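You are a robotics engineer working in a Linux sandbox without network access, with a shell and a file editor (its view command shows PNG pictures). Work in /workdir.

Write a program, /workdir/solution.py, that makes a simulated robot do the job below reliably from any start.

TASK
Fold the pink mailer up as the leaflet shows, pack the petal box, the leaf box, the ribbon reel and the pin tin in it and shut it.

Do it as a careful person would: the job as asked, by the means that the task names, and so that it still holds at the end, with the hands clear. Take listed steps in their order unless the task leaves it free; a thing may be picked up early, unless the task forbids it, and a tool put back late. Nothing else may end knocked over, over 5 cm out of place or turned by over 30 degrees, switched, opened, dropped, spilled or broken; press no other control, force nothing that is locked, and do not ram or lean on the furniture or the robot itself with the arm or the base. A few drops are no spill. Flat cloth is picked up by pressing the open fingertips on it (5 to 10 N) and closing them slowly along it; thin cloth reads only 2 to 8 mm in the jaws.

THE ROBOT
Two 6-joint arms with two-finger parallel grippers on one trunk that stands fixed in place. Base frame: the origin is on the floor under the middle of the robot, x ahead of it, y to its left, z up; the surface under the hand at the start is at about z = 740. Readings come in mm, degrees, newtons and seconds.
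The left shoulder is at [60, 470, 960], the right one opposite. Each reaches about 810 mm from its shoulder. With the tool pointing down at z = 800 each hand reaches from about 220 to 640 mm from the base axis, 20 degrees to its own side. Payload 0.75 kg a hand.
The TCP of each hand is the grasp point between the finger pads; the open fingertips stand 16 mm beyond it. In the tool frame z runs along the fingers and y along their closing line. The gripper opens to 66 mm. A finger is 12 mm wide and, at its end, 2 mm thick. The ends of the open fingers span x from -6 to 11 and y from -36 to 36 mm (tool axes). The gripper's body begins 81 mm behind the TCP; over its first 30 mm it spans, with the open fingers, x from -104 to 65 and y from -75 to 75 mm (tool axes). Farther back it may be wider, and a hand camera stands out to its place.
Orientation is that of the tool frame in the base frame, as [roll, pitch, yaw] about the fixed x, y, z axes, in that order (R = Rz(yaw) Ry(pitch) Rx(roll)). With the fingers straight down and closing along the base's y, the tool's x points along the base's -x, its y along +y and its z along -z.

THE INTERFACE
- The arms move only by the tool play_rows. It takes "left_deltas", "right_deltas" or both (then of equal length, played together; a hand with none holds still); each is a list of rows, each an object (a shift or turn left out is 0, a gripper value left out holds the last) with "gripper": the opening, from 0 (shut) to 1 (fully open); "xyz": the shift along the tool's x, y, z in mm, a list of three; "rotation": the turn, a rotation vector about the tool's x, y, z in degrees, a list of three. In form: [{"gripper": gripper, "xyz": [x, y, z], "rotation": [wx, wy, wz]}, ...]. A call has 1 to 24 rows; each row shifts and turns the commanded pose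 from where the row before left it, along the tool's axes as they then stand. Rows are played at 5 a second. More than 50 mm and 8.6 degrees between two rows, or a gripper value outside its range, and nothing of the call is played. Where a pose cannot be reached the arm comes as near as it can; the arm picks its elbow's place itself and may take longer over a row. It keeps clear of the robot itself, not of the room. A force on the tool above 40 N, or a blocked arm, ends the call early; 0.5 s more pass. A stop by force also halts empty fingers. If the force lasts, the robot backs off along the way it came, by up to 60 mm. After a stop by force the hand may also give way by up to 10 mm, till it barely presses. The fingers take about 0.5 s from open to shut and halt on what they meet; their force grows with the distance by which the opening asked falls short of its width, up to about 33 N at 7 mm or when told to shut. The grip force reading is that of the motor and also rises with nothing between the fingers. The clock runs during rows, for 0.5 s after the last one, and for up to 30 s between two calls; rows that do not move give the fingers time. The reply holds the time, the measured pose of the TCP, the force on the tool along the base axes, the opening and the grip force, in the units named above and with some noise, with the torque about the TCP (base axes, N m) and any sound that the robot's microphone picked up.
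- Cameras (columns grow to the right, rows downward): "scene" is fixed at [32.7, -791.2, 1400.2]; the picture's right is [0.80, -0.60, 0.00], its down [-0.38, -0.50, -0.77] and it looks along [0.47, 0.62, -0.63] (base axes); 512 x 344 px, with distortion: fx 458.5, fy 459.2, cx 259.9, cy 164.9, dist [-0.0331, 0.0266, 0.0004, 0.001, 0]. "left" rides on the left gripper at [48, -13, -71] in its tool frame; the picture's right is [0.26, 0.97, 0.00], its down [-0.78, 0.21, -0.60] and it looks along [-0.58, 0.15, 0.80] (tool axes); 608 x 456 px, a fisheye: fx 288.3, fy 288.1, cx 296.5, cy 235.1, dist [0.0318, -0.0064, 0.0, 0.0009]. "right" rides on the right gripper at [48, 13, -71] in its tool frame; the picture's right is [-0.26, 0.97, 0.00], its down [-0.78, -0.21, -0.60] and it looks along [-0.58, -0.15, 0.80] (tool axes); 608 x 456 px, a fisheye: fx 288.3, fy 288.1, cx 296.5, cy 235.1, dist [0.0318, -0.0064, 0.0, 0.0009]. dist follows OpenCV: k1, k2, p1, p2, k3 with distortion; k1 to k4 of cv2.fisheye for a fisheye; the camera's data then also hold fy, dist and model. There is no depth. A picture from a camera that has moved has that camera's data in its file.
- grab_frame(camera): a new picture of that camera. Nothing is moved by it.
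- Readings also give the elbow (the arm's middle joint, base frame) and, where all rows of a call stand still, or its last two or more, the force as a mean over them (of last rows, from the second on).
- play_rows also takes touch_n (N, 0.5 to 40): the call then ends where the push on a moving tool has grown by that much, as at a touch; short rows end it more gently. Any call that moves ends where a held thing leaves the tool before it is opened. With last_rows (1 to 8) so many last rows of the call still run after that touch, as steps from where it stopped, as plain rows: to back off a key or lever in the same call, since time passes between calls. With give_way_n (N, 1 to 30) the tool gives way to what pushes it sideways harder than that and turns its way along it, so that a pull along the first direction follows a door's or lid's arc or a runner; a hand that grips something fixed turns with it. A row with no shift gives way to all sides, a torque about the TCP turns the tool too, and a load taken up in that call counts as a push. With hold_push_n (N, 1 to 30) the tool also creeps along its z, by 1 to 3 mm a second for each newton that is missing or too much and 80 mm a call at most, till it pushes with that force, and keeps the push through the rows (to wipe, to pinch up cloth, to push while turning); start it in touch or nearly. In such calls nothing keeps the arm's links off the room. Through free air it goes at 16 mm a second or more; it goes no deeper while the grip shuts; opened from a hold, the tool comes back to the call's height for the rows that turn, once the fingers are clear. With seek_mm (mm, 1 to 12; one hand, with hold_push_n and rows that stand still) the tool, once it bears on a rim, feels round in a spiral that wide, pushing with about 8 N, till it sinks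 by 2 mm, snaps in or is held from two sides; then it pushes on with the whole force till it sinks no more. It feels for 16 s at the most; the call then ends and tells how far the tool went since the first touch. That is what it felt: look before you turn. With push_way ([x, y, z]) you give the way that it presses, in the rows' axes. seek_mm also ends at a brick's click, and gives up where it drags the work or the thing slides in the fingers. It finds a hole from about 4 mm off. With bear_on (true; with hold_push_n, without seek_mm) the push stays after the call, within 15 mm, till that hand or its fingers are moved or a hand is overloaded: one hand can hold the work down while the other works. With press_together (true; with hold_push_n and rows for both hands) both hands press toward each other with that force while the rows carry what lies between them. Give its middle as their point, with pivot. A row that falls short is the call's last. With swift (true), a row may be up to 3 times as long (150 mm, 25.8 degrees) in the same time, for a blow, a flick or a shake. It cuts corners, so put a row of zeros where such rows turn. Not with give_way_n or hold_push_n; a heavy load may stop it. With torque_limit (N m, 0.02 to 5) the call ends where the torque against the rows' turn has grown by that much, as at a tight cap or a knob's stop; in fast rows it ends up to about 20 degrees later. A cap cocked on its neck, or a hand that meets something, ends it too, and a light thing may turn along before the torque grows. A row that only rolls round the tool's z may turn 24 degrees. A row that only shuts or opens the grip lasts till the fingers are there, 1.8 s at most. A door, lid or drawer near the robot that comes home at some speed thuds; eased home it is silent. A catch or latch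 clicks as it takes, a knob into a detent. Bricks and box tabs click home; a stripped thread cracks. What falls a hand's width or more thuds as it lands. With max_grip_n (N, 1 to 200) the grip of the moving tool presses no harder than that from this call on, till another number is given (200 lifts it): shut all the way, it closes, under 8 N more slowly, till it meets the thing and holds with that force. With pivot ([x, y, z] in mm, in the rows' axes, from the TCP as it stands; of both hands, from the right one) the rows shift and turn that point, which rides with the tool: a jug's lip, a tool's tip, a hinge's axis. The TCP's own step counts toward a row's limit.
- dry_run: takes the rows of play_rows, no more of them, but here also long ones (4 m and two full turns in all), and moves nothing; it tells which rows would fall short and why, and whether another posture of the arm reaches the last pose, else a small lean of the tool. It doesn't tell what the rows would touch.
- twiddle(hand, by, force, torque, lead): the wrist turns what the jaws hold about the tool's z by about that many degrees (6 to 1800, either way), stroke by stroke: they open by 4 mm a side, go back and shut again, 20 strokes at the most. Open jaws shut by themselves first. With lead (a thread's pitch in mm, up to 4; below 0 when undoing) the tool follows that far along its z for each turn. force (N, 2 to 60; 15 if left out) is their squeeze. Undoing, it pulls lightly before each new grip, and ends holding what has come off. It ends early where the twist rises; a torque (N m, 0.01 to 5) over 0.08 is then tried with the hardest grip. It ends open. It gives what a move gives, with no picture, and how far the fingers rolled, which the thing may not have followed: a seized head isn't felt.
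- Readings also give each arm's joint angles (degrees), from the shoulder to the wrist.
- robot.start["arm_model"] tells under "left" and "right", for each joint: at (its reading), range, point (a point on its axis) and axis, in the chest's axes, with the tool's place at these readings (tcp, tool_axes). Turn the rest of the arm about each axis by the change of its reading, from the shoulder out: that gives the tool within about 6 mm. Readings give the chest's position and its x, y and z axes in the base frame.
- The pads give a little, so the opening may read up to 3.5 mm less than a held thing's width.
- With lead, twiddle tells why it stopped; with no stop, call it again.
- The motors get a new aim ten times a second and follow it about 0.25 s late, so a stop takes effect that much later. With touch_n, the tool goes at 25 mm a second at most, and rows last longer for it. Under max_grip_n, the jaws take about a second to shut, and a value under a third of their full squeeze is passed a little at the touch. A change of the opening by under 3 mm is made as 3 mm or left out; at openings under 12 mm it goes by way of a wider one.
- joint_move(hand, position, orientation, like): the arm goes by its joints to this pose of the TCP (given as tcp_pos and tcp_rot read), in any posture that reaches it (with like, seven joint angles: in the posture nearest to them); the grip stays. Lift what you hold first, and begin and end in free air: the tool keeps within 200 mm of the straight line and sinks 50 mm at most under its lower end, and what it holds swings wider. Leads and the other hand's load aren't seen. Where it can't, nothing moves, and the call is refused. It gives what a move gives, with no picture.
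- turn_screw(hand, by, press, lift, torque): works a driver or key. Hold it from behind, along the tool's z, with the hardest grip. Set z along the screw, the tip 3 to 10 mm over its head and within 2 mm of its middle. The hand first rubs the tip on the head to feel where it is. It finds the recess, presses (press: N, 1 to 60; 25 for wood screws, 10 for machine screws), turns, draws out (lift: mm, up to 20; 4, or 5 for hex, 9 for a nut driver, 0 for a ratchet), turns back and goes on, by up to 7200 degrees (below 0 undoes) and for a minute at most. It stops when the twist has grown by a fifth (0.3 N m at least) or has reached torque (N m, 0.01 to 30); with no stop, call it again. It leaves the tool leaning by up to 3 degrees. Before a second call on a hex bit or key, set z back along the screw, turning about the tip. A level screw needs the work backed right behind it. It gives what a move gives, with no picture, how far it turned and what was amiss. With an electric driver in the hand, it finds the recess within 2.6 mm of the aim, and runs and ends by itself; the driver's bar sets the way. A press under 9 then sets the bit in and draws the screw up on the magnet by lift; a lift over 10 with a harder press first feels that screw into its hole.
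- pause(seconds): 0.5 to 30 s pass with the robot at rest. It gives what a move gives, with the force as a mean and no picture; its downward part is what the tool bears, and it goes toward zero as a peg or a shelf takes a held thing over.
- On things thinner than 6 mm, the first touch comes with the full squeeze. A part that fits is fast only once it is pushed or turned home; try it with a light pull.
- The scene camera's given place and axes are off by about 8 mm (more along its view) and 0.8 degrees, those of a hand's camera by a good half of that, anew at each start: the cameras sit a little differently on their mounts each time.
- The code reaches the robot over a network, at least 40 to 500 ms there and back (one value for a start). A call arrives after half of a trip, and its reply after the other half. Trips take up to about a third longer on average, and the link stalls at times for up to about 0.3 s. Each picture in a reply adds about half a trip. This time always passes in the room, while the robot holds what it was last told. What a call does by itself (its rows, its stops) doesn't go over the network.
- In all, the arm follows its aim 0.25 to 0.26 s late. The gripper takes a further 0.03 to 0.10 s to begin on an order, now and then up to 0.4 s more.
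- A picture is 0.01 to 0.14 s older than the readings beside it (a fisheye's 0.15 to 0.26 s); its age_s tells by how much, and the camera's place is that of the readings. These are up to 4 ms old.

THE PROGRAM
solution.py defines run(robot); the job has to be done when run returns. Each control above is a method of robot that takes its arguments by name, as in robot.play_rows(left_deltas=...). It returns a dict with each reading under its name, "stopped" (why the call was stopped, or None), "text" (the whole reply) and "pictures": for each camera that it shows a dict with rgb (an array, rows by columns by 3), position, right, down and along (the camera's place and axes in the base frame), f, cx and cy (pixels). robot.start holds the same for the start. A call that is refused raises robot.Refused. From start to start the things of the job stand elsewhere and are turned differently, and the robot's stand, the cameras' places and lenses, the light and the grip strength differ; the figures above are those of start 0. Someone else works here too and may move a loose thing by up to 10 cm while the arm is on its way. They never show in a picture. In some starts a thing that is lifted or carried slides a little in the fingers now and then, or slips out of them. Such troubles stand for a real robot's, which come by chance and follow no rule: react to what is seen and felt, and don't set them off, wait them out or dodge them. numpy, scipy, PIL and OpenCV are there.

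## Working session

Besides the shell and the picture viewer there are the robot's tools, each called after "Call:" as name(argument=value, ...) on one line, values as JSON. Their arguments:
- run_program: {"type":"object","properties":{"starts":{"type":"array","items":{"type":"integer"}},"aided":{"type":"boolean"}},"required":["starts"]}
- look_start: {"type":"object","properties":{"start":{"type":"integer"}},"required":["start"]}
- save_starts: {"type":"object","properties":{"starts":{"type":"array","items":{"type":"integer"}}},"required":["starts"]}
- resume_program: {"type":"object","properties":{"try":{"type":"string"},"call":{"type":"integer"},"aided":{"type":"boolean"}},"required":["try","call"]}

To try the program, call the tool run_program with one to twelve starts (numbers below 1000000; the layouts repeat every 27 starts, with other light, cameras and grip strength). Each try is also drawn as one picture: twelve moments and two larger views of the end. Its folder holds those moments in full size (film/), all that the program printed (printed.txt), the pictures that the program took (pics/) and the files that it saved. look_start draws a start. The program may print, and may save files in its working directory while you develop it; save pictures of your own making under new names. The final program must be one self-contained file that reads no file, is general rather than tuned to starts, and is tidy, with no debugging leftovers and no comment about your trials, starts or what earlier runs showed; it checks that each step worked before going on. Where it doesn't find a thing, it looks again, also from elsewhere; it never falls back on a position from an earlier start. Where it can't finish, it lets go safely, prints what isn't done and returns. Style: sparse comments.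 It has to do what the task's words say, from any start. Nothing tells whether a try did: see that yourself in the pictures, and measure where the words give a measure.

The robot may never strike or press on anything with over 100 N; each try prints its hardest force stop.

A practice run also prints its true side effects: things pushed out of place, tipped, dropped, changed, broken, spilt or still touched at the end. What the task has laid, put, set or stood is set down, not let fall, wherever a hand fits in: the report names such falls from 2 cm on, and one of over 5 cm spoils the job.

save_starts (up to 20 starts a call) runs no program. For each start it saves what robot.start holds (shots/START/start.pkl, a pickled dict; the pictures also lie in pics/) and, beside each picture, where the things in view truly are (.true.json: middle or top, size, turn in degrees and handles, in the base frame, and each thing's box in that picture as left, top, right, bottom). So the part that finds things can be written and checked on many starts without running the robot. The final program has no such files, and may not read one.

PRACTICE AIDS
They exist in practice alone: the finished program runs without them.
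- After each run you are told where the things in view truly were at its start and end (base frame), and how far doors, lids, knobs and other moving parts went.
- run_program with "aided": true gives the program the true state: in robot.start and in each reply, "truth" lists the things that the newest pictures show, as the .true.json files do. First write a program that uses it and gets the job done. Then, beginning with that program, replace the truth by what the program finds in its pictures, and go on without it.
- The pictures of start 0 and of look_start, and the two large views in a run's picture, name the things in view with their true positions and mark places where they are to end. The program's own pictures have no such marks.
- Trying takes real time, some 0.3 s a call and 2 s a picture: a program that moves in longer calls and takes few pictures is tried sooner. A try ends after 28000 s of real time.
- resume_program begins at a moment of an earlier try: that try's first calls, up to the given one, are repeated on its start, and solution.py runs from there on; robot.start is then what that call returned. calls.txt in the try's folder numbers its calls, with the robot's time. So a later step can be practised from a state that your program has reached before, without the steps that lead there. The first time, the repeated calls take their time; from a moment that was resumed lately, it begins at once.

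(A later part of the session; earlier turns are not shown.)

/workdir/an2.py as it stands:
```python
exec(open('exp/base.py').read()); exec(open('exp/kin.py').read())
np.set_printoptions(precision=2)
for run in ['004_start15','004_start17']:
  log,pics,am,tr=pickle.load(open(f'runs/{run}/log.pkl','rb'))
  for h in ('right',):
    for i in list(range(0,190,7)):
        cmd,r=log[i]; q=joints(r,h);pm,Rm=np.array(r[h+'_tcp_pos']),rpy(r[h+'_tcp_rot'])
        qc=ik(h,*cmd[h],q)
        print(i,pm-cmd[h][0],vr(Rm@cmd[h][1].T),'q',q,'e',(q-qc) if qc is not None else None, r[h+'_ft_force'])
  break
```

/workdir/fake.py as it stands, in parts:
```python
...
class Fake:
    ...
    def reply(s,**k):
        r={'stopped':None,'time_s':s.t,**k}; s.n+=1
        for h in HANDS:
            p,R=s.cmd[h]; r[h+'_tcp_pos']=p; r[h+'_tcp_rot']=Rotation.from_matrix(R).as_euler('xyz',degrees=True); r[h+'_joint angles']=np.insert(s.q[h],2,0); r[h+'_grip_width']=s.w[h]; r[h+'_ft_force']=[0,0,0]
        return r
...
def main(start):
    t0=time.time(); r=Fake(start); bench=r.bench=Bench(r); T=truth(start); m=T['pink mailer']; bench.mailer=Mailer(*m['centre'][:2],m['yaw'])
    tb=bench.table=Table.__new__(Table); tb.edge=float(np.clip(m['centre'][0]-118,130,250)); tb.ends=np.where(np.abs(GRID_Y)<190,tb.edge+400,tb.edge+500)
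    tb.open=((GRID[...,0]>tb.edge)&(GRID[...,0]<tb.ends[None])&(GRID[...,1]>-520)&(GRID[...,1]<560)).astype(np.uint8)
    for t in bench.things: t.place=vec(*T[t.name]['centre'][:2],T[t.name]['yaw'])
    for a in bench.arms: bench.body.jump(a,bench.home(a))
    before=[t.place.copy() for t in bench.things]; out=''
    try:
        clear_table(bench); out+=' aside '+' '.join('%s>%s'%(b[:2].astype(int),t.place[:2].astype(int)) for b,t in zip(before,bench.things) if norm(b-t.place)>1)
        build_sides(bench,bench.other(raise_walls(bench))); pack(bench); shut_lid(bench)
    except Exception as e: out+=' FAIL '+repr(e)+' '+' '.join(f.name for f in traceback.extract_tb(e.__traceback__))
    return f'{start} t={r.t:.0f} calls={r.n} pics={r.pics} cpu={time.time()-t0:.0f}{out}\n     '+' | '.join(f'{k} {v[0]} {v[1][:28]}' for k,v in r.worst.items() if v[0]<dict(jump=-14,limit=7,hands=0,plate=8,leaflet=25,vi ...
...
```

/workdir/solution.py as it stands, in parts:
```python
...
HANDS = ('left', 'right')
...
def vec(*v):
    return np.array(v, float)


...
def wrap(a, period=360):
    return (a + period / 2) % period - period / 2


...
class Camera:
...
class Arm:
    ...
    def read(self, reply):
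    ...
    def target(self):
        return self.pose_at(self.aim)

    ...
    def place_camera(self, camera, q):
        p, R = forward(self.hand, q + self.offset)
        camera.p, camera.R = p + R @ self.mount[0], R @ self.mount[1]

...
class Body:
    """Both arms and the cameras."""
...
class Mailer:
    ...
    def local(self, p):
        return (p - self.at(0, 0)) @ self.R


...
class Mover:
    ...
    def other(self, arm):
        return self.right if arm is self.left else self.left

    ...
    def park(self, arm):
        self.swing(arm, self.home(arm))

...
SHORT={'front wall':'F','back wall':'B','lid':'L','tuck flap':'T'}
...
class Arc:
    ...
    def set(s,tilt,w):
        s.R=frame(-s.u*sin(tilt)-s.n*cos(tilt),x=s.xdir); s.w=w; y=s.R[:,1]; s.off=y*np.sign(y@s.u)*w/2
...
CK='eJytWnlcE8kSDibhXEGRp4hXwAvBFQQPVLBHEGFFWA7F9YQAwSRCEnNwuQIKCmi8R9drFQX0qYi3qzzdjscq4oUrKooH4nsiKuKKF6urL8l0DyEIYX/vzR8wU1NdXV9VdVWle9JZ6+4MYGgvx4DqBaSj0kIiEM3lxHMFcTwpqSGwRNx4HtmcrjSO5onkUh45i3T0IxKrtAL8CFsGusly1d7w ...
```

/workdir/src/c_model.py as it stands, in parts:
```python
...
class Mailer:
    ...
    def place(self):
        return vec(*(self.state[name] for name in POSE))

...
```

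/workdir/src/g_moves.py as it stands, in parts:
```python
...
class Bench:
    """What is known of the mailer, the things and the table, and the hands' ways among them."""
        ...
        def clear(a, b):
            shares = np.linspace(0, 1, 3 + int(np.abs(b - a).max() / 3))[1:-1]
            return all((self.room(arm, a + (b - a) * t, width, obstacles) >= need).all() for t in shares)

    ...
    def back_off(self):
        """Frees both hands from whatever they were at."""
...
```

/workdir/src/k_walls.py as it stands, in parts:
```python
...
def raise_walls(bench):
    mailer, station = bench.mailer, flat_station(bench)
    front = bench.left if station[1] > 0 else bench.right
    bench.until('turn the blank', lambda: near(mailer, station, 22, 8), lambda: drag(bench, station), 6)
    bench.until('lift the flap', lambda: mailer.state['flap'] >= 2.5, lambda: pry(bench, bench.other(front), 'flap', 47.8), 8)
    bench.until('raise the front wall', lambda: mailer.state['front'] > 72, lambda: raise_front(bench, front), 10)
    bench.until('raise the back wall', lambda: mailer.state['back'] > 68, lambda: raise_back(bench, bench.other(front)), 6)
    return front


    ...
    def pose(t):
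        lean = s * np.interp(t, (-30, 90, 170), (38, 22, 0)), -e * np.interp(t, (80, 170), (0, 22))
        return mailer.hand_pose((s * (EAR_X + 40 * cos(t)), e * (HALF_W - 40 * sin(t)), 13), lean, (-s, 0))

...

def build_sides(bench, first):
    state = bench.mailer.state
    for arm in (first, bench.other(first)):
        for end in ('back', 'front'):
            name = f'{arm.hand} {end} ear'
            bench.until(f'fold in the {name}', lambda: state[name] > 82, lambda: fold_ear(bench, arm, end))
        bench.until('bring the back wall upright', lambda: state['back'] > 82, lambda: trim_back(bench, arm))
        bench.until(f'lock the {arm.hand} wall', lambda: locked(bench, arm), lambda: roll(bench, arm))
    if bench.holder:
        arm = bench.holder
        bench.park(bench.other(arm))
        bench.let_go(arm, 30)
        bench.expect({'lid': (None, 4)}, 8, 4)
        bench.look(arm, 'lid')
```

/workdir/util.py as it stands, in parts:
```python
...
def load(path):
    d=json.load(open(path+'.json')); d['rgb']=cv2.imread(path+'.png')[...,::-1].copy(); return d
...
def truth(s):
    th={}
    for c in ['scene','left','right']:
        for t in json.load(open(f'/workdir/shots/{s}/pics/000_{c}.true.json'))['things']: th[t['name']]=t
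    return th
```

View /workdir/start0/pics/000_scene.png

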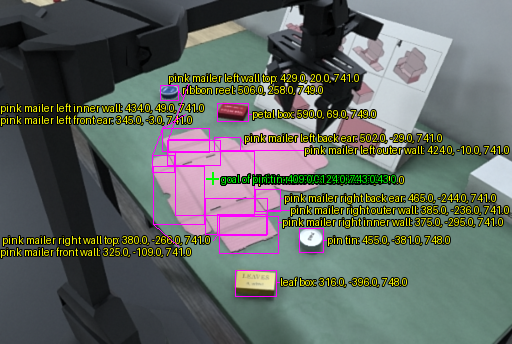

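```bash
cd /workdir && cat util.py viz.py mont.py t1.py exp/job0.py; ls runs/051_start17 runs/050_start17; ls runs | tr '\n' ' '; python3 -c "
from util import *
import json
T=truth(6)
for k,v in T.items():
    if 'mailer ' not in k: print(k,v)
"
```

```text
import glob, json, pickle, sys, time
for f in sorted(glob.glob('/workdir/src/[a-y]_*.py')): exec(compile(open(f).read(),f,'exec'))
from mont import mont
np.set_printoptions(precision=1, suppress=True, linewidth=200)
def load(path):
    d=json.load(open(path+'.json')); d['rgb']=cv2.imread(path+'.png')[...,::-1].copy(); return d
def rpy(r): return Rotation.from_euler('xyz', r, degrees=True).as_matrix()
def truth(s):
    th={}
    for c in ['scene','left','right']:
        for t in json.load(open(f'/workdir/shots/{s}/pics/000_{c}.true.json'))['things']: th[t['name']]=t
    return th
from util import *
def cam_from(d):
    c=Camera.__new__(Camera); c.__dict__.update({k:v for k,v in d.items() if k in ('rgb','p','R','f','c','k','fisheye','size','play','q','hand')})
    if isinstance(c.rgb,bytes): c.rgb=cv2.imdecode(np.frombuffer(c.rgb,np.uint8),1)
    c.slip=np.zeros(6)
    if not hasattr(c,'play'): c.play=vec(1.5,1.5,1.5,.4,.4,.4)
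    return c
def draw(m,c,reach=3):
    im=np.ascontiguousarray(c.rgb[...,::-1]).copy(); P,T,N,o=visible_edges(m.frames(),c); f,n,ok=find_edges(c,P,T,N,reach); uv=c.project(P); v=in_view(c,uv)
    good=ok&(np.abs(((uv-f)*n).sum(1))<1.5)
    for p,g,s in zip(uv,good,v):
        if np.abs(p).max()<2000: cv2.circle(im,tuple(int(round(x*4)) for x in p),5,(0,255,0) if g else (0,0,255) if s else (255,128,0),-1,shift=2)
    return im
def classes(c):
    prepare(c); im=np.full(c.rgb.shape,128,np.uint8)
    for k,col in dict(green=(0,140,0),card=(200,150,255),red=(0,0,255),yellow=(0,255,255),blue=(255,0,0),dark=(0,0,0),white=(255,255,255)).items(): im[c.colours[k]]=col
    return im
import sys, cv2, numpy as np
def mont(files, cols, scale, out, label=True):
    ims=[cv2.imread(f) if isinstance(f,str) else f for f in files]
    h=max(i.shape[0] for i in ims); w=max(i.shape[1] for i in ims)
    H,W=int(h*scale),int(w*scale)
    rows=(len(ims)+cols-1)//cols
    M=np.zeros((rows*H,cols*W,3),np.uint8)
    for k,i in enumerate(ims):
        r=cv2.resize(i,(int(i.shape[1]*scale),int(i.shape[0]*scale)),interpolation=cv2.INTER_CUBIC if scale>1 else cv2.INTER_AREA)
        if label and isinstance(files[k],str): cv2.putText(r,files[k][-28:],(3,12),0,0.4,(0,255,255),1)
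        M[(k//cols)*H:(k//cols)*H+r.shape[0],(k%cols)*W:(k%cols)*W+r.shape[1]]=r
    cv2.imwrite(out,M)
if __name__=='__main__':
    mont(sys.argv[4:],int(sys.argv[2]),float(sys.argv[3]),sys.argv[1])
from viz import *
cams,state=pickle.load(open('runs/051_start17/views.pkl','rb')); cams=[cam_from(d) for d in cams]
st=pickle.load(open('shots/0/start.pkl','rb')); cs=[Camera(p) for p in st['pictures'].values()]
L=[cams[0],cams[1],cs[1],cs[2]]
mont([c.rgb[...,::-1].copy() for c in L]+[classes(c) for c in L],4,0.7,'v/a.png')
SIZES={'petal box':(70,48,18),'leaf box':(66,36,17),'ribbon reel':(50,50,18),'pin tin':(43,43,17)}
LONG={'front':'front wall','back':'back wall','lid':'lid','flap':'tuck flap'}
for _s in HANDS:
    for _k,_v in {'front ear':'front ear','back ear':'back ear','outer':'outer wall','top':'wall top','inner':'inner wall','wing':'lid wing'}.items(): LONG[_s+' '+_k]=_s+' '+_v
class Job(Mover):
    def sync(s,bias=(2,0,-0.3)):
        T=s.body.robot.truth; t=T['pink mailer']
        s.mailer.state.update(x=t['centre'][0]+bias[0],y=t['centre'][1]+bias[1],yaw=t['yaw']+bias[2])
        for k,v in LONG.items():
            if v in T: s.mailer.state[k]=T[v]['now']
    def carry(s,arm,name,to,yaw):
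        b=s.body; t=b.robot.truth[name]; p=vec(t['centre'][0]+2,t['centre'][1],TABLE+5); w=SIZES[name][1]
        a=t['yaw'] if 'box' in name else 180
        best=min((a,a+180),key=lambda a:abs(arm.joints_for(p,frame(-EZ,x=[cos(a),sin(a),0]))[5]))
        R=frame(-EZ,x=[cos(best),sin(best),0]); s.travel(arm,p+EZ*50,R,66); b.move(arm,p+EZ*20,free=True); b.settle(arm); b.move(arm,p,speed=40)
        b.play({arm:arm.stay(3,grip=0)},max_grip_n=8); show(b,arm,'grasp'); print(b.reply[arm.hand+'_grasp_force'])
        b.move(arm,p+EZ*50); s.travel(arm,vec(*to,TABLE+55),R); b.move(arm,vec(*to,TABLE+12)); b.move(arm,vec(*to,TABLE+3),speed=20)
        b.play({arm:arm.stay(3,grip=66)},max_grip_n=200); b.move(arm,vec(*to,TABLE+60))
    def drag(s,pl,pr,goal,f=5):
        b,m=s.body,s.mailer; a0=vec(*[m.state[k] for k in ('x','y','yaw')]); pts={s.left:pl,s.right:pr}
        Rs={a:leaning(EY*a.side,25,-EX) for a in s.arms}
        for a in s.arms: s.press(a,m.at(*pts[a],3),Rs[a],f); show(b,a,'press',m)
        n=12; plans={a:[] for a in s.arms}
        for a in s.arms: plans[a]=a.line([(Mailer(*(a0+(vec(*goal)-a0)*(i+1)/n)).at(*pts[a],2),Rs[a]) for i in range(n)],1000)
        b.play({a:[x for x in plans[a][:n] for _ in (0,1)]+plans[a][n:] for a in s.arms})
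        for a in s.arms: show(b,a,'dragged')
        b.play({a:a.stay(2,push=[0,0,0]) for a in s.arms}); b.play({a:a.line([(a.target()[0]+EZ*50,None)]) for a in s.arms})
def adopt(body,m):
    j=Job.__new__(Job); j.body=body; j.arms=j.left,j.right=body.left,body.right; j.mailer=m; j.things={}; j.table_edge=195; j.leaflet=650
    return j
runs/050_start17:
calls.txt
film
film.png
pics
printed.txt
solution.py

runs/051_start17:
calls.txt
film
film.png
pics
printed.txt
solution.py
views.pkl
003_start15 004_start15 004_start17 005_start17 006_start17 007_start17 008_start17 009_start17 010_start17 011_start17 012_start17 013_start17 014_start17 015_start17 016_start17 017_start17 018_start17 019_start17 020_start17 021_start17 022_start17 023_start17 024_start17 025_start17 026_start17 027_start17 028_start17 029_start17 030_start17 031_start17 032_start17 033_start17 034_start17 035_start17 036_start17 037_start17 038_start17 039_start17 040_start17 041_start17 042_start17 043_start17 044_start17 045_start17 046_start17 047_start17 048_start17 049_start17 050_start17 051_start17 pink mailer {'name': 'pink mailer', 'centre': [375.0, 146.0, 741.0], 'size': [176.0, 109.0, 3.0], 'yaw': -94.0, 'tilt': 0, 'foot_top_z': [740.0, 743.0], 'box': [385, -20, 562, 136]}
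petal box {'name': 'petal box', 'centre': [492.0, 360.0, 749.0], 'size': [70.0, 48.0, 18.0], 'yaw': -52.0, 'tilt': 0, 'foot_top_z': [740.0, 758.0], 'box': [555, 94, 610, 168]}
leaf box {'name': 'leaf box', 'centre': [373.0, -172.0, 748.0], 'size': [66.0, 36.0, 17.0], 'yaw': -88.0, 'tilt': 0, 'foot_top_z': [740.0, 757.0], 'box': [184, 90, 248, 139]}
ribbon reel {'name': 'ribbon reel', 'centre': [671.0, 315.0, 749.0], 'size': [50.0, 50.0, 18.0], 'yaw': 136.0, 'tilt': 0, 'foot_top_z': [740.0, 758.0]}
pin tin {'name': 'pin tin', 'centre': [545.0, -89.0, 748.0], 'size': [43.0, 43.0, 17.0], 'yaw': 61.0, 'tilt': 0, 'foot_top_z': [740.0, 757.0], 'box': [302, 194, 332, 224]}
```

```bash
cd /workdir && mkdir -p old/exp && mv exp/* old/exp/ && mv an1.py an2.py avg.npy camfits.pkl fgroups.pkl fit?.py old/ && cat > exp/dev.py <<'EOF'


# ---- development harness
import pickle, base64, zlib, io, time as _time, traceback, sys as _sys, types as _types
np.set_printoptions(precision=1, suppress=True, linewidth=200)
LONG={'front':'front wall','back':'back wall','lid':'lid','flap':'tuck flap'}; SHORT={'front':'F','back':'B','lid':'L','flap':'T'}
for _s in HANDS:
    for _k,(_v,_w) in {'front ear':('front ear','fe'),'back ear':('back ear','be'),'outer':('outer wall','o'),'top':('wall top','t'),'inner':('inner wall','i'),'wing':('lid wing','w')}.items():
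        LONG[_s+' '+_k]=_s+' '+_v; SHORT[_s+' '+_k]=_s[0].upper()+_w
DUMP=[]; TRACE=[]; VERBOSE=set()
class Counted:
    def __init__(s, robot, n=0):
        s._r=robot; s.n=n; s.start=robot.start; s.Refused=robot.Refused; s.truth={}; s.t=0; s.note(robot.start)
    def note(s, r):
        s.t=r.get('time_s',s.t)
        for t in r.get('truth') or []: s.truth[t['name'].replace('pink mailer ','')]={**t,'n':s.n}
    def __getattr__(s, name):
        if name.startswith('_'): raise AttributeError(name)
        def call(**kw):
            r=getattr(s._r,name)(**kw); s.n+=1; s.note(r)
            extra={k:v for k,v in r.items() if not k.startswith(('left','right','chest')) and k not in ('text','time_s','truth','pictures','taken','stops so far') and v}
            if extra: print('     [%d]'%s.n, str(extra)[:200])
            return r
        return call
def tline(robot):
    T=robot.truth; m=T.get('pink mailer')
    return ('' if m is None else "M%.0f,%.0f,%.0f %.0f t%.0f "%(*m['centre'],m['yaw'],m['tilt']))+' '.join("%s=%.0f"%(SHORT[k],T[v]["now"]) for k,v in LONG.items() if v in T and T[v]['n']==robot.n and abs(T[v]['now'])>2)
def callers():
    f=_sys._getframe(2); out=[]
    while f: out.append((f.f_code.co_name,f.f_lineno)); f=f.f_back
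    return [o for o in out if o[0] not in ('move','stay','<lambda>','play','_play_')]
_play=Body.play
def _play_(body,plans,*a,**k):
    try: return _play(body,plans,*a,**k)
    finally:
        c=callers(); m=BENCH[0].mailer; s=''
        for arm in plans:
            p,t=arm.pose()[0],arm.target()[0]; f=(lambda v:v) if m is None else (lambda v:v@m.R)
            s+=f" {arm.hand[0]} p{p if m is None else m.local(p)} e{f(p-t)} F{f(arm.force).round()} w{arm.width}"
        TRACE.append(f"[{body.robot.n}] {c[1][0]}>{c[0][0]}:{c[0][1]}{s} | {tline(body.robot)}")
Body.play=_play_
_picture=Body.picture
def _picture_(body,name):
    c=_picture(body,name); c.n=body.robot.n; c.hand=name; return c
Body.picture=_picture_
def cdump(c):
    if hasattr(c,'arm'):
        k=Camera.__new__(Camera); c.arm.place_camera(k,c.q); return dict(n=c.n,hand=c.hand,q=c.q,p=k.p,R=k.R)
    return dict(n=c.n,hand=c.hand,p=c.p,R=c.R)
def compare(bench):
    T=bench.body.robot.truth; st=bench.mailer.state; m=T.get('pink mailer'); n=bench.body.robot.n
    s='M %.0f,%.0f %.0f'%tuple(bench.mailer.place)
    if m: s+=' (%+.1f %+.1f %+.1f z%.0f t%.0f)'%(st['x']-m['centre'][0],st['y']-m['centre'][1],wrap(st['yaw']-m['yaw']),m['centre'][2]-741,m['tilt'])
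    for k,v in LONG.items():
        t=T.get(v,{}).get('now')
        if abs(st[k])>1.5 or t is not None and abs(t)>1.5:
            s+=' %s=%.0f'%(SHORT[k],st[k])+('' if t is None or abs(st[k]-t)<2.5 else '(%.0f%s)'%(t,'' if T[v]['n']==n else '?'))+('~' if bench.doubt[k]>2.5 else '')
    return s
_study=Bench.study; FITS=[]
def _study_(bench,cameras,prior,spreads):
    r=_study(bench,cameras,prior,spreads); FITS.append(round(r[0],2))
    DUMP.append(dict(kind='look',n=bench.body.robot.n,cams=[cdump(c) for c in cameras],prior=dict(prior),spreads=dict(spreads),result=r,truth=dict(bench.body.robot.truth))); return r
Bench.study=_study_
_look=Bench.look
def _look_(bench,arm,*a,**k):
    FITS.clear()
    try: _look(bench,arm,*a,**k)
    finally: print(f'   [{bench.body.robot.n}] {bench.body.robot.t:.0f}s {callers()[0][0]} {arm.hand[0]} {FITS}',compare(bench))
Bench.look=_look_
_sight=sight
def sight(bench,thing,cameras,*a,**k):
    before=None if thing.place is None else thing.place.copy(); r=_sight(bench,thing,cameras,*a,**k); t=bench.body.robot.truth.get(thing.name)
    DUMP.append(dict(kind='sight',n=bench.body.robot.n,cams=[cdump(c) for c in cameras],name=thing.name,before=before,base=thing.base,result=(r,thing.place),truth=dict(bench.body.robot.truth),mailer=dict(bench.mailer.state)))
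    e='' if t is None else ' true %s'%vec(*t['centre'],t['yaw']) if not r else ' err %s z%.0f t%.0f'%(vec(*(thing.place[:2]-t['centre'][:2]),0 if thing.round else wrap(thing.place[2]-t['yaw'],180)),t['centre'][2],t['tilt'])
    print(f'   [{bench.body.robot.n}] {callers()[0][0]} {thing.name} {r} {thing.place}{e}'); return r
_until=Bench.until; DEPTH=[0]
def _until_(bench,what,done,action,*a,**k):
    def act():
        if not DEPTH[0]: save(bench)
        print(f'[{bench.body.robot.n}] {bench.body.robot.t:.0f}s {what}'); DEPTH[0]+=1
        try: action()
        finally: DEPTH[0]-=1
    return _until(bench,what,done,act,*a,**k)
Bench.until=_until_
CKS={}; BENCH=[None]; STAGE=[0]
def save(bench):
    body=bench.body; r=body.robot; reply=body.reply; body.robot=None; body.reply={k:v for k,v in reply.items() if k not in ('pictures','truth')}
    CKS[r.n]=zlib.compress(pickle.dumps((r.n,r.truth,bench,STAGE[0]))); body.robot=r; body.reply=reply
CLASSES=('Body','Arm','Mailer','Camera','Thing','Droop','Bench','Table')
class _U(pickle.Unpickler):
    def find_class(s, mod, name):
        return globals()[name] if name in CLASSES else super().find_class(mod,name)
def restore(robot):
    n,truth,bench,stage=_U(io.BytesIO(zlib.decompress(base64.b64decode(CK)))).load(); body=bench.body
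    body.robot=Counted(robot,n); body.robot.truth={**truth,**body.robot.truth}
    return bench,stage
_m=_sys.modules.setdefault('devmod',_types.ModuleType('devmod'))
for _c in CLASSES: globals()[_c].__module__='devmod'; setattr(_m,_c,globals()[_c])
LAST=99
def run(robot):
    bench,stage=restore(robot) if 'CK' in globals() else (Bench(Counted(robot)),0)
    BENCH[0]=bench; t0=_time.time()
    try:
        for STAGE[0] in range(stage,min(LAST+1,len(STAGES))):
            STAGES[STAGE[0]](bench)
            if STAGE[0]==0: print(compare(bench),'edge',bench.table.edge,'ends',bench.table.ends[14:-14:10],'offsets',bench.left.offset,bench.right.offset)
        print('DONE')
    except Exception as e:
        print('FAIL',repr(e),' '.join(f'{f.name}:{f.lineno}' for f in traceback.extract_tb(e.__traceback__)))
    try:
        STAGE[0]+=1; save(bench); STAGE[0]-=1
        if LAST>9: withdraw(bench)
    finally:
        print(f'[{bench.body.robot.n}] {bench.body.robot.t:.0f}s real {_time.time()-t0:.0f}s cpu {_time.process_time():.0f}',tline(bench.body.robot))
        pickle.dump(DUMP,open('dump.pkl','wb')); pickle.dump(CKS,open('cks.pkl','wb')); open('trace.txt','w').write('\n'.join(TRACE))
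EOF
cat > build.py <<'EOF'
import sys, glob, base64, pickle
src=''.join(open(f).read() for f in sorted(glob.glob('/workdir/src/[a-z]_*.py')))
if len(sys.argv)>1:
    src+=open('/workdir/exp/dev.py').read()
    for a in sys.argv[1:]:
        if a=='dev': continue
        if ':' in a and a[0].isdigit():
            run,n=a.split(':'); ck=pickle.load(open(glob.glob(f'/workdir/runs/{run}*/cks.pkl')[0],'rb'))[int(n)]
            src+='\nCK=%r\n'%base64.b64encode(ck).decode()
        elif '=' in a: src+='\n'+a+'\n'
        else: src+='\n'+open(a).read()
compile(src,'solution.py','exec'); open('/workdir/solution.py','w').write(src)
EOF
cat > src/z_run.py <<'EOF'


# ---------------------------------------------------------------- the job

STAGES = survey, clear_table, raise_walls, build_sides, pack, shut_lid


def withdraw(bench):
    if bench.table:
        bench.back_off()
        for arm in bench.arms:
            bench.park(arm)


def run(robot):
    bench = Bench(robot)
    for stages in (STAGES, [withdraw]):
        try:
            for stage in stages:
                stage(bench)
        except (Failed, robot.Refused) as failure:
            print(f'Not done: {failure}.')
EOF
python3 - <<'EOF'
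import re
s=open('/workdir/src/k_walls.py').read()
s=s.replace("""bench.other(front)), 6)
    return front
""","""bench.other(front)), 6)
""")
s=s.replace("""def build_sides(bench, first):
    state = bench.mailer.state
""","""def build_sides(bench):
    state = bench.mailer.state
    first = bench.right if state['yaw'] < -90 else bench.left
""")
open('/workdir/src/k_walls.py','w').write(s)
s=open('/workdir/fake.py').read()
s=s.replace("build_sides(bench,bench.other(raise_walls(bench)))","raise_walls(bench); build_sides(bench)")
open('/workdir/fake.py','w').write(s)
EOF
grep -n "yaw" src/k_walls.py; python3 -c "
from util import *
for s in range(27):
    T=truth(s); m=T['pink mailer']; print(s,m['centre'][:2],m['yaw'],[ (k[:4],T[k]['centre'][:2]) for k in T if 'mailer' not in k])
"; python3 build.py LAST=0; cat runs/051_start17/pics/$(ls runs/051_start17/pics | grep json | head -1) | head -c 600; ls runs/051_start17/pics | head
```

```text
10:    s = 1 if abs(wrap(bench.mailer.state['yaw'] + 165)) < abs(wrap(bench.mailer.state['yaw'] + 15)) else -1
340:    first = bench.right if state['yaw'] < -90 else bench.left
0 [405.0, -123.0] -100.0 [('peta', [590.0, 69.0]), ('leaf', [316.0, -396.0]), ('ribb', [506.0, 258.0]), ('pin ', [455.0, -381.0])]
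1 [311.0, 99.0] -90.0 [('peta', [299.0, 422.0]), ('leaf', [364.0, -193.0]), ('ribb', [408.0, 320.0]), ('pin ', [568.0, -139.0])]
2 [317.0, -47.0] -82.0 [('peta', [316.0, 302.0]), ('leaf', [530.0, -306.0]), ('ribb', [506.0, 164.0]), ('pin ', [390.0, -415.0])]
3 [263.0, -42.0] -91.0 [('peta', [358.0, 287.0]), ('leaf', [390.0, -350.0]), ('ribb', [308.0, 387.0]), ('pin ', [467.0, -262.0])]
4 [359.0, -64.0] -59.0 [('peta', [284.0, 336.0]), ('leaf', [486.0, -385.0]), ('ribb', [473.0, 219.0]), ('pin ', [340.0, -288.0])]
5 [351.0, -71.0] -78.0 [('peta', [391.0, 242.0]), ('leaf', [382.0, -440.0]), ('ribb', [530.0, 187.0]), ('pin ', [530.0, -300.0])]
6 [375.0, 146.0] -94.0 [('peta', [492.0, 360.0]), ('leaf', [373.0, -172.0]), ('ribb', [671.0, 315.0]), ('pin ', [545.0, -89.0])]
7 [287.0, -55.0] -89.0 [('peta', [381.0, 284.0]), ('leaf', [482.0, -422.0]), ('ribb', [294.0, 310.0]), ('pin ', [405.0, -340.0])]
8 [327.0, 92.0] -95.0 [('peta', [394.0, 425.0]), ('leaf', [285.0, -286.0]), ('ribb', [276.0, 339.0]), ('pin ', [360.0, -179.0])]
9 [364.0, 74.0] -69.0 [('peta', [534.0, 311.0]), ('leaf', [593.0, -108.0]), ('ribb', [369.0, 388.0]), ('pin ', [274.0, -136.0])]
10 [356.0, -130.0] -94.0 [('peta', [360.0, 234.0]), ('leaf', [579.0, -346.0]), ('ribb', [462.0, 271.0]), ('pin ', [452.0, -354.0])]
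11 [250.0, 33.0] -108.0 [('peta', [353.0, 422.0]), ('leaf', [375.0, -253.0]), ('ribb', [383.0, 248.0]), ('pin ', [270.0, -223.0])]
12 [265.0, 85.0] -102.0 [('peta', [495.0, 305.0]), ('leaf', [331.0, -184.0]), ('ribb', [381.0, 308.0]), ('pin ', [314.0, -318.0])]
13 [370.0, 78.0] -111.0 [('peta', [589.0, 370.0]), ('leaf', [332.0, -266.0]), ('ribb', [586.0, 291.0]), ('pin ', [564.0, -151.0])]
14 [329.0, 92.0] -51.0 [('peta', [572.0, 404.0]), ('leaf', [523.0, -335.0]), ('ribb', [318.0, 305.0]), ('pin ', [398.0, -225.0])]
15 [304.0, -33.0] -86.0 [('peta', [293.0, 276.0]), ('leaf', [377.0, -339.0]), ('ribb', [421.0, 385.0]), ('pin ', [266.0, -319.0])]
16 [370.0, 59.0] -99.0 [('peta', [288.0, 269.0]), ('leaf', [409.0, -308.0]), ('ribb', [537.0, 215.0]), ('pin ', [531.0, -200.0])]
17 [313.0, 48.0] -88.0 [('peta', [377.0, 341.0]), ('leaf', [284.0, -254.0]), ('ribb', [543.0, 245.0]), ('pin ', [466.0, -199.0])]
18 [309.0, 120.0] -111.0 [('peta', [520.0, 336.0]), ('leaf', [422.0, -187.0]), ('ribb', [369.0, 436.0]), ('pin ', [512.0, -81.0])]
19 [363.0, -73.0] -99.0 [('peta', [522.0, 129.0]), ('leaf', [300.0, -395.0]), ('ribb', [355.0, 196.0]), ('pin ', [520.0, -291.0])]
20 [371.0, -45.0] 39.0 [('peta', [433.0, 196.0]), ('leaf', [450.0, -308.0]), ('ribb', [389.0, 376.0]), ('pin ', [341.0, -269.0])]
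21 [318.0, -50.0] -77.0 [('peta', [569.0, 237.0]), ('leaf', [532.0, -206.0]), ('ribb', [404.0, 220.0]), ('pin ', [341.0, -343.0])]
22 [280.0, -1.0] -89.0 [('peta', [430.0, 217.0]), ('leaf', [433.0, -229.0]), ('ribb', [445.0, 336.0]), ('pin ', [529.0, -285.0])]
23 [425.0, -104.0] -122.0 [('peta', [317.0, 144.0]), ('leaf', [551.0, -435.0]), ('ribb', [492.0, 142.0]), ('pin ', [402.0, -341.0])]
24 [279.0, 13.0] -94.0 [('peta', [495.0, 202.0]), ('leaf', [438.0, -245.0]), ('ribb', [423.0, 351.0]), ('pin ', [294.0, -299.0])]
25 [355.0, -49.0] -77.0 [('peta', [517.0, 253.0]), ('leaf', [348.0, -378.0]), ('ribb', [485.0, 168.0]), ('pin ', [292.0, -270.0])]
26 [342.0, 70.0] -76.0 [('peta', [435.0, 311.0]), ('leaf', [441.0, -219.0]), ('ribb', [389.0, 420.0]), ('pin ', [303.0, -183.0])]
{"position": [126.6, 778.4, 1371.8], "right": [-0.9173, -0.3982, 0.0], "down": [-0.2315, 0.5334, -0.8135], "along": [0.3239, -0.7463, -0.5815], "f": 405.9, "cx": 259.9, "cy": 164.9, "fy": 406.5, "dist": [-0.0331, 0.0266, 0.0004, 0.001, 0], "model": "radial", "age_s": 0.044}267_scene.json
267_scene.png
270_right.json
270_right.png
273_right.json
273_right.png
277_right.json
277_right.png
280_right.json
280_right.png
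```

Call:
run_program(starts=[6,18,20,3], aided=true)

```text
start 6: the program ran to its end; ended at 74 s after 45 calls; force stops 0; side effects: none; picture: runs/053_start6/film.png
truly, at the start (base frame, mm): pink mailer middle [375.0, 146.0, 741.0], turned -94.0 degrees; petal box middle [492.0, 360.0, 749.0], turned -52.0 degrees; pink mailer inside top [379.0, 146.0, 743.0], turned -94.0 degrees; leaf box middle [373.0, -172.0, 748.0], turned -88.0 degrees; ribbon reel middle [671.0, 315.0, 749.0], turned 136.0 degrees; pin tin middle [545.0, -89.0, 748.0], turned 61.0 degrees; pink mailer right inner wall middle [363.0, -27.0, 741.0], turned to 0.0 degrees (shut 90.0, open 0.0); pink mailer left inner wall middle [388.0, 320.0, 741.0], turned to 0.0 degrees (shut 90.0, open 0.0); pink mailer right wall top middle [365.0, 2.0, 741.0], turned to 0.0 degrees (shut 90.0, open 0.0); pink mailer left wall top middle [386.0, 291.0, 741.0], turned to 0.0 degrees (shut 90.0, open 0.0); pink mailer right outer wall middle [367.0, 32.0, 741.0], turned to -0.0 degrees (shut 90.0, open 0.0); pink mailer left back ear middle [463.0, 249.0, 741.0], turned to 0.0 degrees (shut 90.0, open 0.0); pink mailer left outer wall middle [384.0, 261.0, 741.0], turned to -0.0 degrees (shut 90.0, open 0.0); pink mailer right front ear middle [288.0, 44.0, 741.0], turned to -0.0 degrees (shut 90.0, open 0.0); pink mailer right back ear middle [447.0, 32.0, 741.0], turned to 0.0 degrees (shut 90.0, open 0.0); pink mailer left lid wing middle [543.0, 231.0, 741.0], turned to 0.0 degrees (shut 90.0, open 0.0)
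truly, at the end (base frame, mm): pink mailer middle [375.0, 146.0, 741.0], turned -94.0 degrees; petal box middle [492.0, 360.0, 749.0], turned -52.0 degrees; pink mailer inside top [379.0, 146.0, 743.0], turned -94.0 degrees; leaf box middle [373.0, -172.0, 748.0], turned -88.0 degrees; ribbon reel middle [671.0, 315.0, 749.0], turned 136.0 degrees; pin tin middle [545.0, -89.0, 748.0], turned 61.0 degrees; pink mailer left inner wall middle [388.0, 320.0, 741.0], turned to 0.0 degrees (shut 90.0, open 0.0); pink mailer left wall top middle [386.0, 291.0, 741.0], turned to 0.0 degrees (shut 90.0, open 0.0); pink mailer left front ear middle [304.0, 261.0, 741.0], turned to -0.0 degrees (shut 90.0, open 0.0); pink mailer left outer wall middle [384.0, 261.0, 741.0], turned to -0.0 degrees (shut 90.0, open 0.0); pink mailer left back ear middle [463.0, 249.0, 741.0], turned to 0.0 degrees (shut 90.0, open 0.0); pink mailer front wall middle [295.0, 152.0, 741.0], turned to 0.0 degrees (shut 90.0, open 0.0); pink mailer back wall middle [456.0, 141.0, 741.0], turned to -0.0 degrees (shut 90.0, open 0.0); pink mailer left lid wing middle [543.0, 231.0, 741.0], turned to 0.0 degrees (shut 90.0, open 0.0); pink mailer lid middle [535.0, 135.0, 741.0], turned to -0.0 degrees (shut 90.0, open 0.0); pink mailer right front ear middle [288.0, 44.0, 741.0], turned to -0.0 degrees (shut 90.0, open 0.0)
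truly, parts that move: pink mailer right inner wall turns from 90 (shut) to 0 (open) degrees: 0 at the start, 0 to 0 on the way, 0 at the end; pink mailer left inner wall turns from 90 (shut) to 0 (open) degrees: 0 at the start, 0 to 0 on the way, 0 at the end; pink mailer right wall top turns from 90 (shut) to 0 (open) degrees: 0 at the start, 0 to 0 on the way, 0 at the end; pink mailer left wall top turns from 90 (shut) to 0 (open) degrees: 0 at the start, 0 to 0 on the way, 0 at the end; pink mailer right outer wall turns from 90 (shut) to 0 (open) degrees: -0 at the start, -0 to -0 on the way, -0 at the end; pink mailer left back ear turns from 90 (shut) to 0 (open) degrees: 0 at the start, 0 to 0 on the way, 0 at the end; pink mailer left outer wall turns from 90 (shut) to 0 (open) degrees: -0 at the start, -0 to -0 on the way, -0 at the end; pink mailer right front ear turns from 90 (shut) to 0 (open) degrees: -0 at the start, -0 to -0 on the way, -0 at the end
   [45] survey petal box True [499.5 354.  128.2] err [ 7.5 -6.   0.2] z749 t0
   [45] survey leaf box True [ 377.  -179.    92.2] err [ 4.  -7.   0.2] z748 t0
   [45] survey ribbon reel True [677.8 309.2   0. ] err [ 6.8 -5.8  0. ] z749 t0
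   [45] survey pin tin True [ 535. -538.    0.] err [ -10. -449.    0.] z748 t0
M 380,141 -95 (+5.2 -4.9 -0.5 z0 t0) edge 260.0 ends [775. 795. 815. 755. 695. 695. 695. 685. 855. 855. 855.] offsets [ 0.1  0.2  0.1  0.9 -2.6  1.4] [ 1.4  0.6 -0.7 -5.9  0.5  2.6]
DONE
[45] 74s real 80s cpu 4 M375,146,741 -94 t0

start 18: the program ran to its end; ended at 69 s after 45 calls; force stops 0; side effects: none; picture: runs/053_start18/film.png
truly, at the start (base frame, mm): pink mailer middle [309.0, 120.0, 741.0], turned -111.0 degrees; petal box middle [520.0, 336.0, 749.0], turned 49.0 degrees; pink mailer inside top [313.0, 118.0, 743.0], turned -111.0 degrees; leaf box middle [422.0, -187.0, 748.0], turned -173.0 degrees; ribbon reel middle [369.0, 436.0, 749.0], turned -127.0 degrees; pin tin middle [512.0, -81.0, 748.0], turned 33.0 degrees; pink mailer right back ear middle [344.0, -10.0, 741.0], turned to 0.0 degrees (shut 90.0, open 0.0); pink mailer right lid wing middle [425.0, -28.0, 741.0], turned to 0.0 degrees (shut 90.0, open 0.0); pink mailer right outer wall middle [268.0, 13.0, 741.0], turned to -0.0 degrees (shut 90.0, open 0.0); pink mailer right wall top middle [257.0, -15.0, 741.0], turned to 0.0 degrees (shut 90.0, open 0.0); pink mailer right inner wall middle [246.0, -42.0, 741.0], turned to 0.0 degrees (shut 90.0, open 0.0); pink mailer back wall middle [385.0, 91.0, 741.0], turned to -0.0 degrees (shut 90.0, open 0.0); pink mailer lid middle [459.0, 62.0, 741.0], turned to -0.0 degrees (shut 90.0, open 0.0); pink mailer right front ear middle [196.0, 47.0, 741.0], turned to -0.0 degrees (shut 90.0, open 0.0); pink mailer left inner wall middle [372.0, 282.0, 741.0], turned to 0.0 degrees (shut 90.0, open 0.0); pink mailer left wall top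 middle [361.0, 255.0, 741.0], turned to 0.0 degrees (shut 90.0, open 0.0)
truly, at the end (base frame, mm): pink mailer middle [309.0, 120.0, 741.0], turned -111.0 degrees; petal box middle [520.0, 336.0, 749.0], turned 49.0 degrees; pink mailer inside top [313.0, 118.0, 743.0], turned -111.0 degrees; leaf box middle [422.0, -187.0, 748.0], turned -173.0 degrees; ribbon reel middle [369.0, 436.0, 749.0], turned -127.0 degrees; pin tin middle [512.0, -81.0, 748.0], turned 33.0 degrees; pink mailer left inner wall middle [372.0, 282.0, 741.0], turned to 0.0 degrees (shut 90.0, open 0.0); pink mailer left wall top middle [361.0, 255.0, 741.0], turned to 0.0 degrees (shut 90.0, open 0.0); pink mailer left front ear middle [274.0, 250.0, 741.0], turned to -0.0 degrees (shut 90.0, open 0.0); pink mailer left outer wall middle [351.0, 227.0, 741.0], turned to -0.0 degrees (shut 90.0, open 0.0); pink mailer left back ear middle [423.0, 192.0, 741.0], turned to 0.0 degrees (shut 90.0, open 0.0); pink mailer front wall middle [234.0, 149.0, 741.0], turned to 0.0 degrees (shut 90.0, open 0.0); pink mailer left lid wing middle [495.0, 151.0, 741.0], turned to 0.0 degrees (shut 90.0, open 0.0); pink mailer back wall middle [385.0, 91.0, 741.0], turned to -0.0 degrees (shut 90.0, open 0.0); pink mailer right inner wall middle [246.0, -42.0, 741.0], turned to 0.0 degrees (shut 90.0, open 0.0); pink mailer lid middle [459.0, 62.0, 741.0], turned to -0.0 degrees (shut 90.0, open 0.0)
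truly, parts that move: pink mailer right back ear turns from 90 (shut) to 0 (open) degrees: 0 at the start, 0 to 0 on the way, 0 at the end; pink mailer right lid wing turns from 90 (shut) to 0 (open) degrees: 0 at the start, 0 to 0 on the way, 0 at the end; pink mailer right outer wall turns from 90 (shut) to 0 (open) degrees: -0 at the start, -0 to -0 on the way, -0 at the end; pink mailer right wall top turns from 90 (shut) to 0 (open) degrees: 0 at the start, 0 to 0 on the way, 0 at the end; pink mailer right inner wall turns from 90 (shut) to 0 (open) degrees: 0 at the start, 0 to 0 on the way, 0 at the end; pink mailer back wall turns from 90 (shut) to 0 (open) degrees: -0 at the start, -0 to -0 on the way, -0 at the end; pink mailer lid turns from 90 (shut) to 0 (open) degrees: -0 at the start, -0 to -0 on the way, -0 at the end; pink mailer right front ear turns from 90 (shut) to 0 (open) degrees: -0 at the start, -0 to -0 on the way, -0 at the end
   [45] survey petal box True [518.5 339.   48.5] err [-1.5  3.  -0.5] z749 t0
   [45] survey leaf box True [ 422.  -185.3    5.7] err [ 0.   1.7 -1.3] z748 t0
   [45] survey ribbon reel True [365.5 438.6   0. ] err [-3.5  2.6  0. ] z749 t0
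   [45] survey pin tin True [ 158. -522.    0.] err [-354. -441.    0.] z748 t0
M 307,124 -111 (-2.5 +3.8 -0.2 z0 t0) edge 160.0 ends [855. 705. 715. 855. 615. 605. 595. 585. 595. 835. 835.] offsets [ 2.2  0.6 -0.6 -6.9  1.6  0.3] [-0.8 -0.3 -0.3  3.3  0.5 -2.7]
DONE
[45] 68s real 76s cpu 4 M309,120,741 -111 t0

start 20: the program ran to its end; ended at 70 s after 45 calls; force stops 0; side effects: none; picture: runs/053_start20/film.png
truly, at the start (base frame, mm): pink mailer middle [371.0, -45.0, 741.0], turned 39.0 degrees; petal box middle [433.0, 196.0, 749.0], turned -58.0 degrees; pink mailer inside top [369.0, -42.0, 743.0], turned 39.0 degrees; leaf box middle [450.0, -308.0, 748.0], turned 148.0 degrees; ribbon reel middle [389.0, 376.0, 749.0], turned 19.0 degrees; pin tin middle [341.0, -269.0, 748.0], turned 115.0 degrees; pink mailer right lid wing middle [343.0, 141.0, 741.0], turned to 0.0 degrees (shut 90.0, open 0.0); pink mailer left front ear middle [338.0, -176.0, 741.0], turned to -0.0 degrees (shut 90.0, open 0.0); pink mailer lid middle [270.0, 79.0, 741.0], turned to -0.0 degrees (shut 90.0, open 0.0); pink mailer right back ear middle [405.0, 85.0, 741.0], turned to 0.0 degrees (shut 90.0, open 0.0); pink mailer back wall middle [320.0, 17.0, 741.0], turned to -0.0 degrees (shut 90.0, open 0.0); pink mailer tuck flap middle [222.0, 137.0, 741.0], turned to -0.0 degrees (shut 90.0, open 0.0); pink mailer front wall middle [423.0, -108.0, 741.0], turned to 0.0 degrees (shut 90.0, open 0.0); pink mailer left outer wall middle [283.0, -118.0, 741.0], turned to -0.0 degrees (shut 90.0, open 0.0); pink mailer left wall top middle [260.0, -137.0, 741.0], turned to 0.0 degrees (shut 90.0, open 0.0); pink mailer left inner wall middle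 [237.0, -156.0, 741.0], turned to 0.0 degrees (shut 90.0, open 0.0)
truly, at the end (base frame, mm): pink mailer middle [371.0, -45.0, 741.0], turned 39.0 degrees; petal box middle [433.0, 196.0, 749.0], turned -58.0 degrees; pink mailer inside top [369.0, -42.0, 743.0], turned 39.0 degrees; leaf box middle [450.0, -308.0, 748.0], turned 148.0 degrees; ribbon reel middle [389.0, 376.0, 749.0], turned 19.0 degrees; pin tin middle [341.0, -269.0, 748.0], turned 115.0 degrees; pink mailer left front ear middle [338.0, -176.0, 741.0], turned to -0.0 degrees (shut 90.0, open 0.0); pink mailer left inner wall middle [237.0, -156.0, 741.0], turned to 0.0 degrees (shut 90.0, open 0.0); pink mailer right lid wing middle [343.0, 141.0, 741.0], turned to 0.0 degrees (shut 90.0, open 0.0); pink mailer left wall top middle [260.0, -137.0, 741.0], turned to 0.0 degrees (shut 90.0, open 0.0); pink mailer tuck flap middle [222.0, 137.0, 741.0], turned to -0.0 degrees (shut 90.0, open 0.0); pink mailer left outer wall middle [283.0, -118.0, 741.0], turned to -0.0 degrees (shut 90.0, open 0.0); pink mailer front wall middle [423.0, -108.0, 741.0], turned to 0.0 degrees (shut 90.0, open 0.0); pink mailer lid middle [270.0, 79.0, 741.0], turned to -0.0 degrees (shut 90.0, open 0.0); pink mailer right back ear middle [405.0, 85.0, 741.0], turned to 0.0 degrees (shut 90.0, open 0.0); pink mailer left back ear middle [237.0, -53.0, 741.0], turned to 0.0 degrees (shut 90.0, open 0.0)
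truly, parts that move: pink mailer right lid wing turns from 90 (shut) to 0 (open) degrees: 0 at the start, 0 to 0 on the way, 0 at the end; pink mailer left front ear turns from 90 (shut) to 0 (open) degrees: -0 at the start, -0 to -0 on the way, -0 at the end; pink mailer lid turns from 90 (shut) to 0 (open) degrees: -0 at the start, -0 to -0 on the way, -0 at the end; pink mailer right back ear turns from 90 (shut) to 0 (open) degrees: 0 at the start, 0 to 0 on the way, 0 at the end; pink mailer back wall turns from 90 (shut) to 0 (open) degrees: -0 at the start, -0 to -0 on the way, -0 at the end; pink mailer tuck flap turns from 90 (shut) to 0 (open) degrees: -0 at the start, -0 to -0 on the way, -0 at the end; pink mailer front wall turns from 90 (shut) to 0 (open) degrees: 0 at the start, 0 to 0 on the way, 0 at the end; pink mailer left outer wall turns from 90 (shut) to 0 (open) degrees: -0 at the start, -0 to -0 on the way, -0 at the end
   [45] survey petal box True [432.  196.  124.5] err [-1.   0.   2.5] z749 t0
   [45] survey leaf box True [ 446.8 -308.5  147.9] err [-3.2 -0.5 -0.1] z748 t0
   [45] survey ribbon reel True [387.  376.2   0. ] err [-2.   0.2  0. ] z749 t0
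   [45] survey pin tin True [ 340. -267.    0.] err [-1.  2.  0.] z748 t0
M 370,-45 39 (-1.3 -0.5 +0.3 z0 t0) edge 160.0 ends [695. 705. 845. 835. 625. 605. 605. 605. 615. 835. 835.] offsets [ 0.1 -0.2  0.3  0.   0.1 -3.5] [-0.8 -0.4  0.5  1.9  0.3 -1.9]
DONE
[45] 70s real 77s cpu 4 M371,-45,741 39 t0

start 3: the program ran to its end; ended at 74 s after 45 calls; force stops 0; side effects: none; picture: runs/053_start3/film.png
truly, at the start (base frame, mm): pink mailer middle [263.0, -42.0, 741.0], turned -91.0 degrees; petal box middle [358.0, 287.0, 749.0], turned -114.0 degrees; pink mailer inside top [267.0, -42.0, 743.0], turned -91.0 degrees; leaf box middle [390.0, -350.0, 748.0], turned -153.0 degrees; ribbon reel middle [308.0, 387.0, 749.0], turned -100.0 degrees; pin tin middle [467.0, -262.0, 748.0], turned -42.0 degrees; pink mailer right lid wing middle [422.0, -142.0, 741.0], turned to 0.0 degrees (shut 90.0, open 0.0); pink mailer right back ear middle [340.0, -153.0, 741.0], turned to 0.0 degrees (shut 90.0, open 0.0); pink mailer right inner wall middle [259.0, -216.0, 741.0], turned to 0.0 degrees (shut 90.0, open 0.0); pink mailer right wall top middle [260.0, -187.0, 741.0], turned to 0.0 degrees (shut 90.0, open 0.0); pink mailer right outer wall middle [260.0, -157.0, 741.0], turned to -0.0 degrees (shut 90.0, open 0.0); pink mailer lid middle [423.0, -46.0, 741.0], turned to -0.0 degrees (shut 90.0, open 0.0); pink mailer tuck flap middle [499.0, -47.0, 741.0], turned to -0.0 degrees (shut 90.0, open 0.0); pink mailer left inner wall middle [267.0, 132.0, 741.0], turned to 0.0 degrees (shut 90.0, open 0.0); pink mailer left wall top middle [266.0, 103.0, 741.0], turned to 0.0 degrees (shut 90.0, open 0.0); pink mailer back wall middle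 [344.0, -44.0, 741.0], turned to -0.0 degrees (shut 90.0, open 0.0)
truly, at the end (base frame, mm): pink mailer middle [263.0, -42.0, 741.0], turned -91.0 degrees; petal box middle [358.0, 287.0, 749.0], turned -114.0 degrees; pink mailer inside top [267.0, -42.0, 743.0], turned -91.0 degrees; leaf box middle [390.0, -350.0, 748.0], turned -153.0 degrees; ribbon reel middle [308.0, 387.0, 749.0], turned -100.0 degrees; pin tin middle [467.0, -262.0, 748.0], turned -42.0 degrees; pink mailer right inner wall middle [259.0, -216.0, 741.0], turned to 0.0 degrees (shut 90.0, open 0.0); pink mailer right wall top middle [260.0, -187.0, 741.0], turned to 0.0 degrees (shut 90.0, open 0.0); pink mailer right back ear middle [340.0, -153.0, 741.0], turned to 0.0 degrees (shut 90.0, open 0.0); pink mailer right outer wall middle [260.0, -157.0, 741.0], turned to -0.0 degrees (shut 90.0, open 0.0); pink mailer left inner wall middle [267.0, 132.0, 741.0], turned to 0.0 degrees (shut 90.0, open 0.0); pink mailer right lid wing middle [422.0, -142.0, 741.0], turned to 0.0 degrees (shut 90.0, open 0.0); pink mailer right front ear middle [181.0, -149.0, 741.0], turned to -0.0 degrees (shut 90.0, open 0.0); pink mailer left wall top middle [266.0, 103.0, 741.0], turned to 0.0 degrees (shut 90.0, open 0.0); pink mailer left outer wall middle [265.0, 73.0, 741.0], turned to -0.0 degrees (shut 90.0, open 0.0); pink mailer left back ear middle [345.0, 65.0, 741.0], turned to 0.0 degrees (shut 90.0, open 0.0)
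truly, parts that move: pink mailer right lid wing turns from 90 (shut) to 0 (open) degrees: 0 at the start, 0 to 0 on the way, 0 at the end; pink mailer right back ear turns from 90 (shut) to 0 (open) degrees: 0 at the start, 0 to 0 on the way, 0 at the end; pink mailer right inner wall turns from 90 (shut) to 0 (open) degrees: 0 at the start, 0 to 0 on the way, 0 at the end; pink mailer right wall top turns from 90 (shut) to 0 (open) degrees: 0 at the start, 0 to 0 on the way, 0 at the end; pink mailer right outer wall turns from 90 (shut) to 0 (open) degrees: -0 at the start, -0 to -0 on the way, -0 at the end; pink mailer lid turns from 90 (shut) to 0 (open) degrees: -0 at the start, -0 to -0 on the way, -0 at the end; pink mailer tuck flap turns from 90 (shut) to 0 (open) degrees: -0 at the start, -0 to -0 on the way, -0 at the end; pink mailer left inner wall turns from 90 (shut) to 0 (open) degrees: 0 at the start, 0 to 0 on the way, 0 at the end
   [45] survey petal box True [362.  285.8  72.8] err [ 4.  -1.2  6.8] z749 t0
   [45] survey leaf box True [ 390.3 -355.2   27.8] err [ 0.3 -5.2  0.8] z748 t0
   [45] survey ribbon reel True [313.  383.8   0. ] err [ 5.  -3.2  0. ] z749 t0
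   [45] survey pin tin True [ 470. -267.    0.] err [ 3. -5.  0.] z748 t0
M 265,-45 -91 (+2.4 -3.0 -0.5 z0 t0) edge 160.0 ends [695. 705. 595. 585. 595. 615. 635. 845. 845. 845. 845.] offsets [ 0.4  0.2 -0.4  0.2 -1.   2.5] [ 0.2  0.5 -0.3 -2.6  0.5 -5.1]
DONE
[45] 74s real 78s cpu 4 M263,-42,741 -91 t0
```

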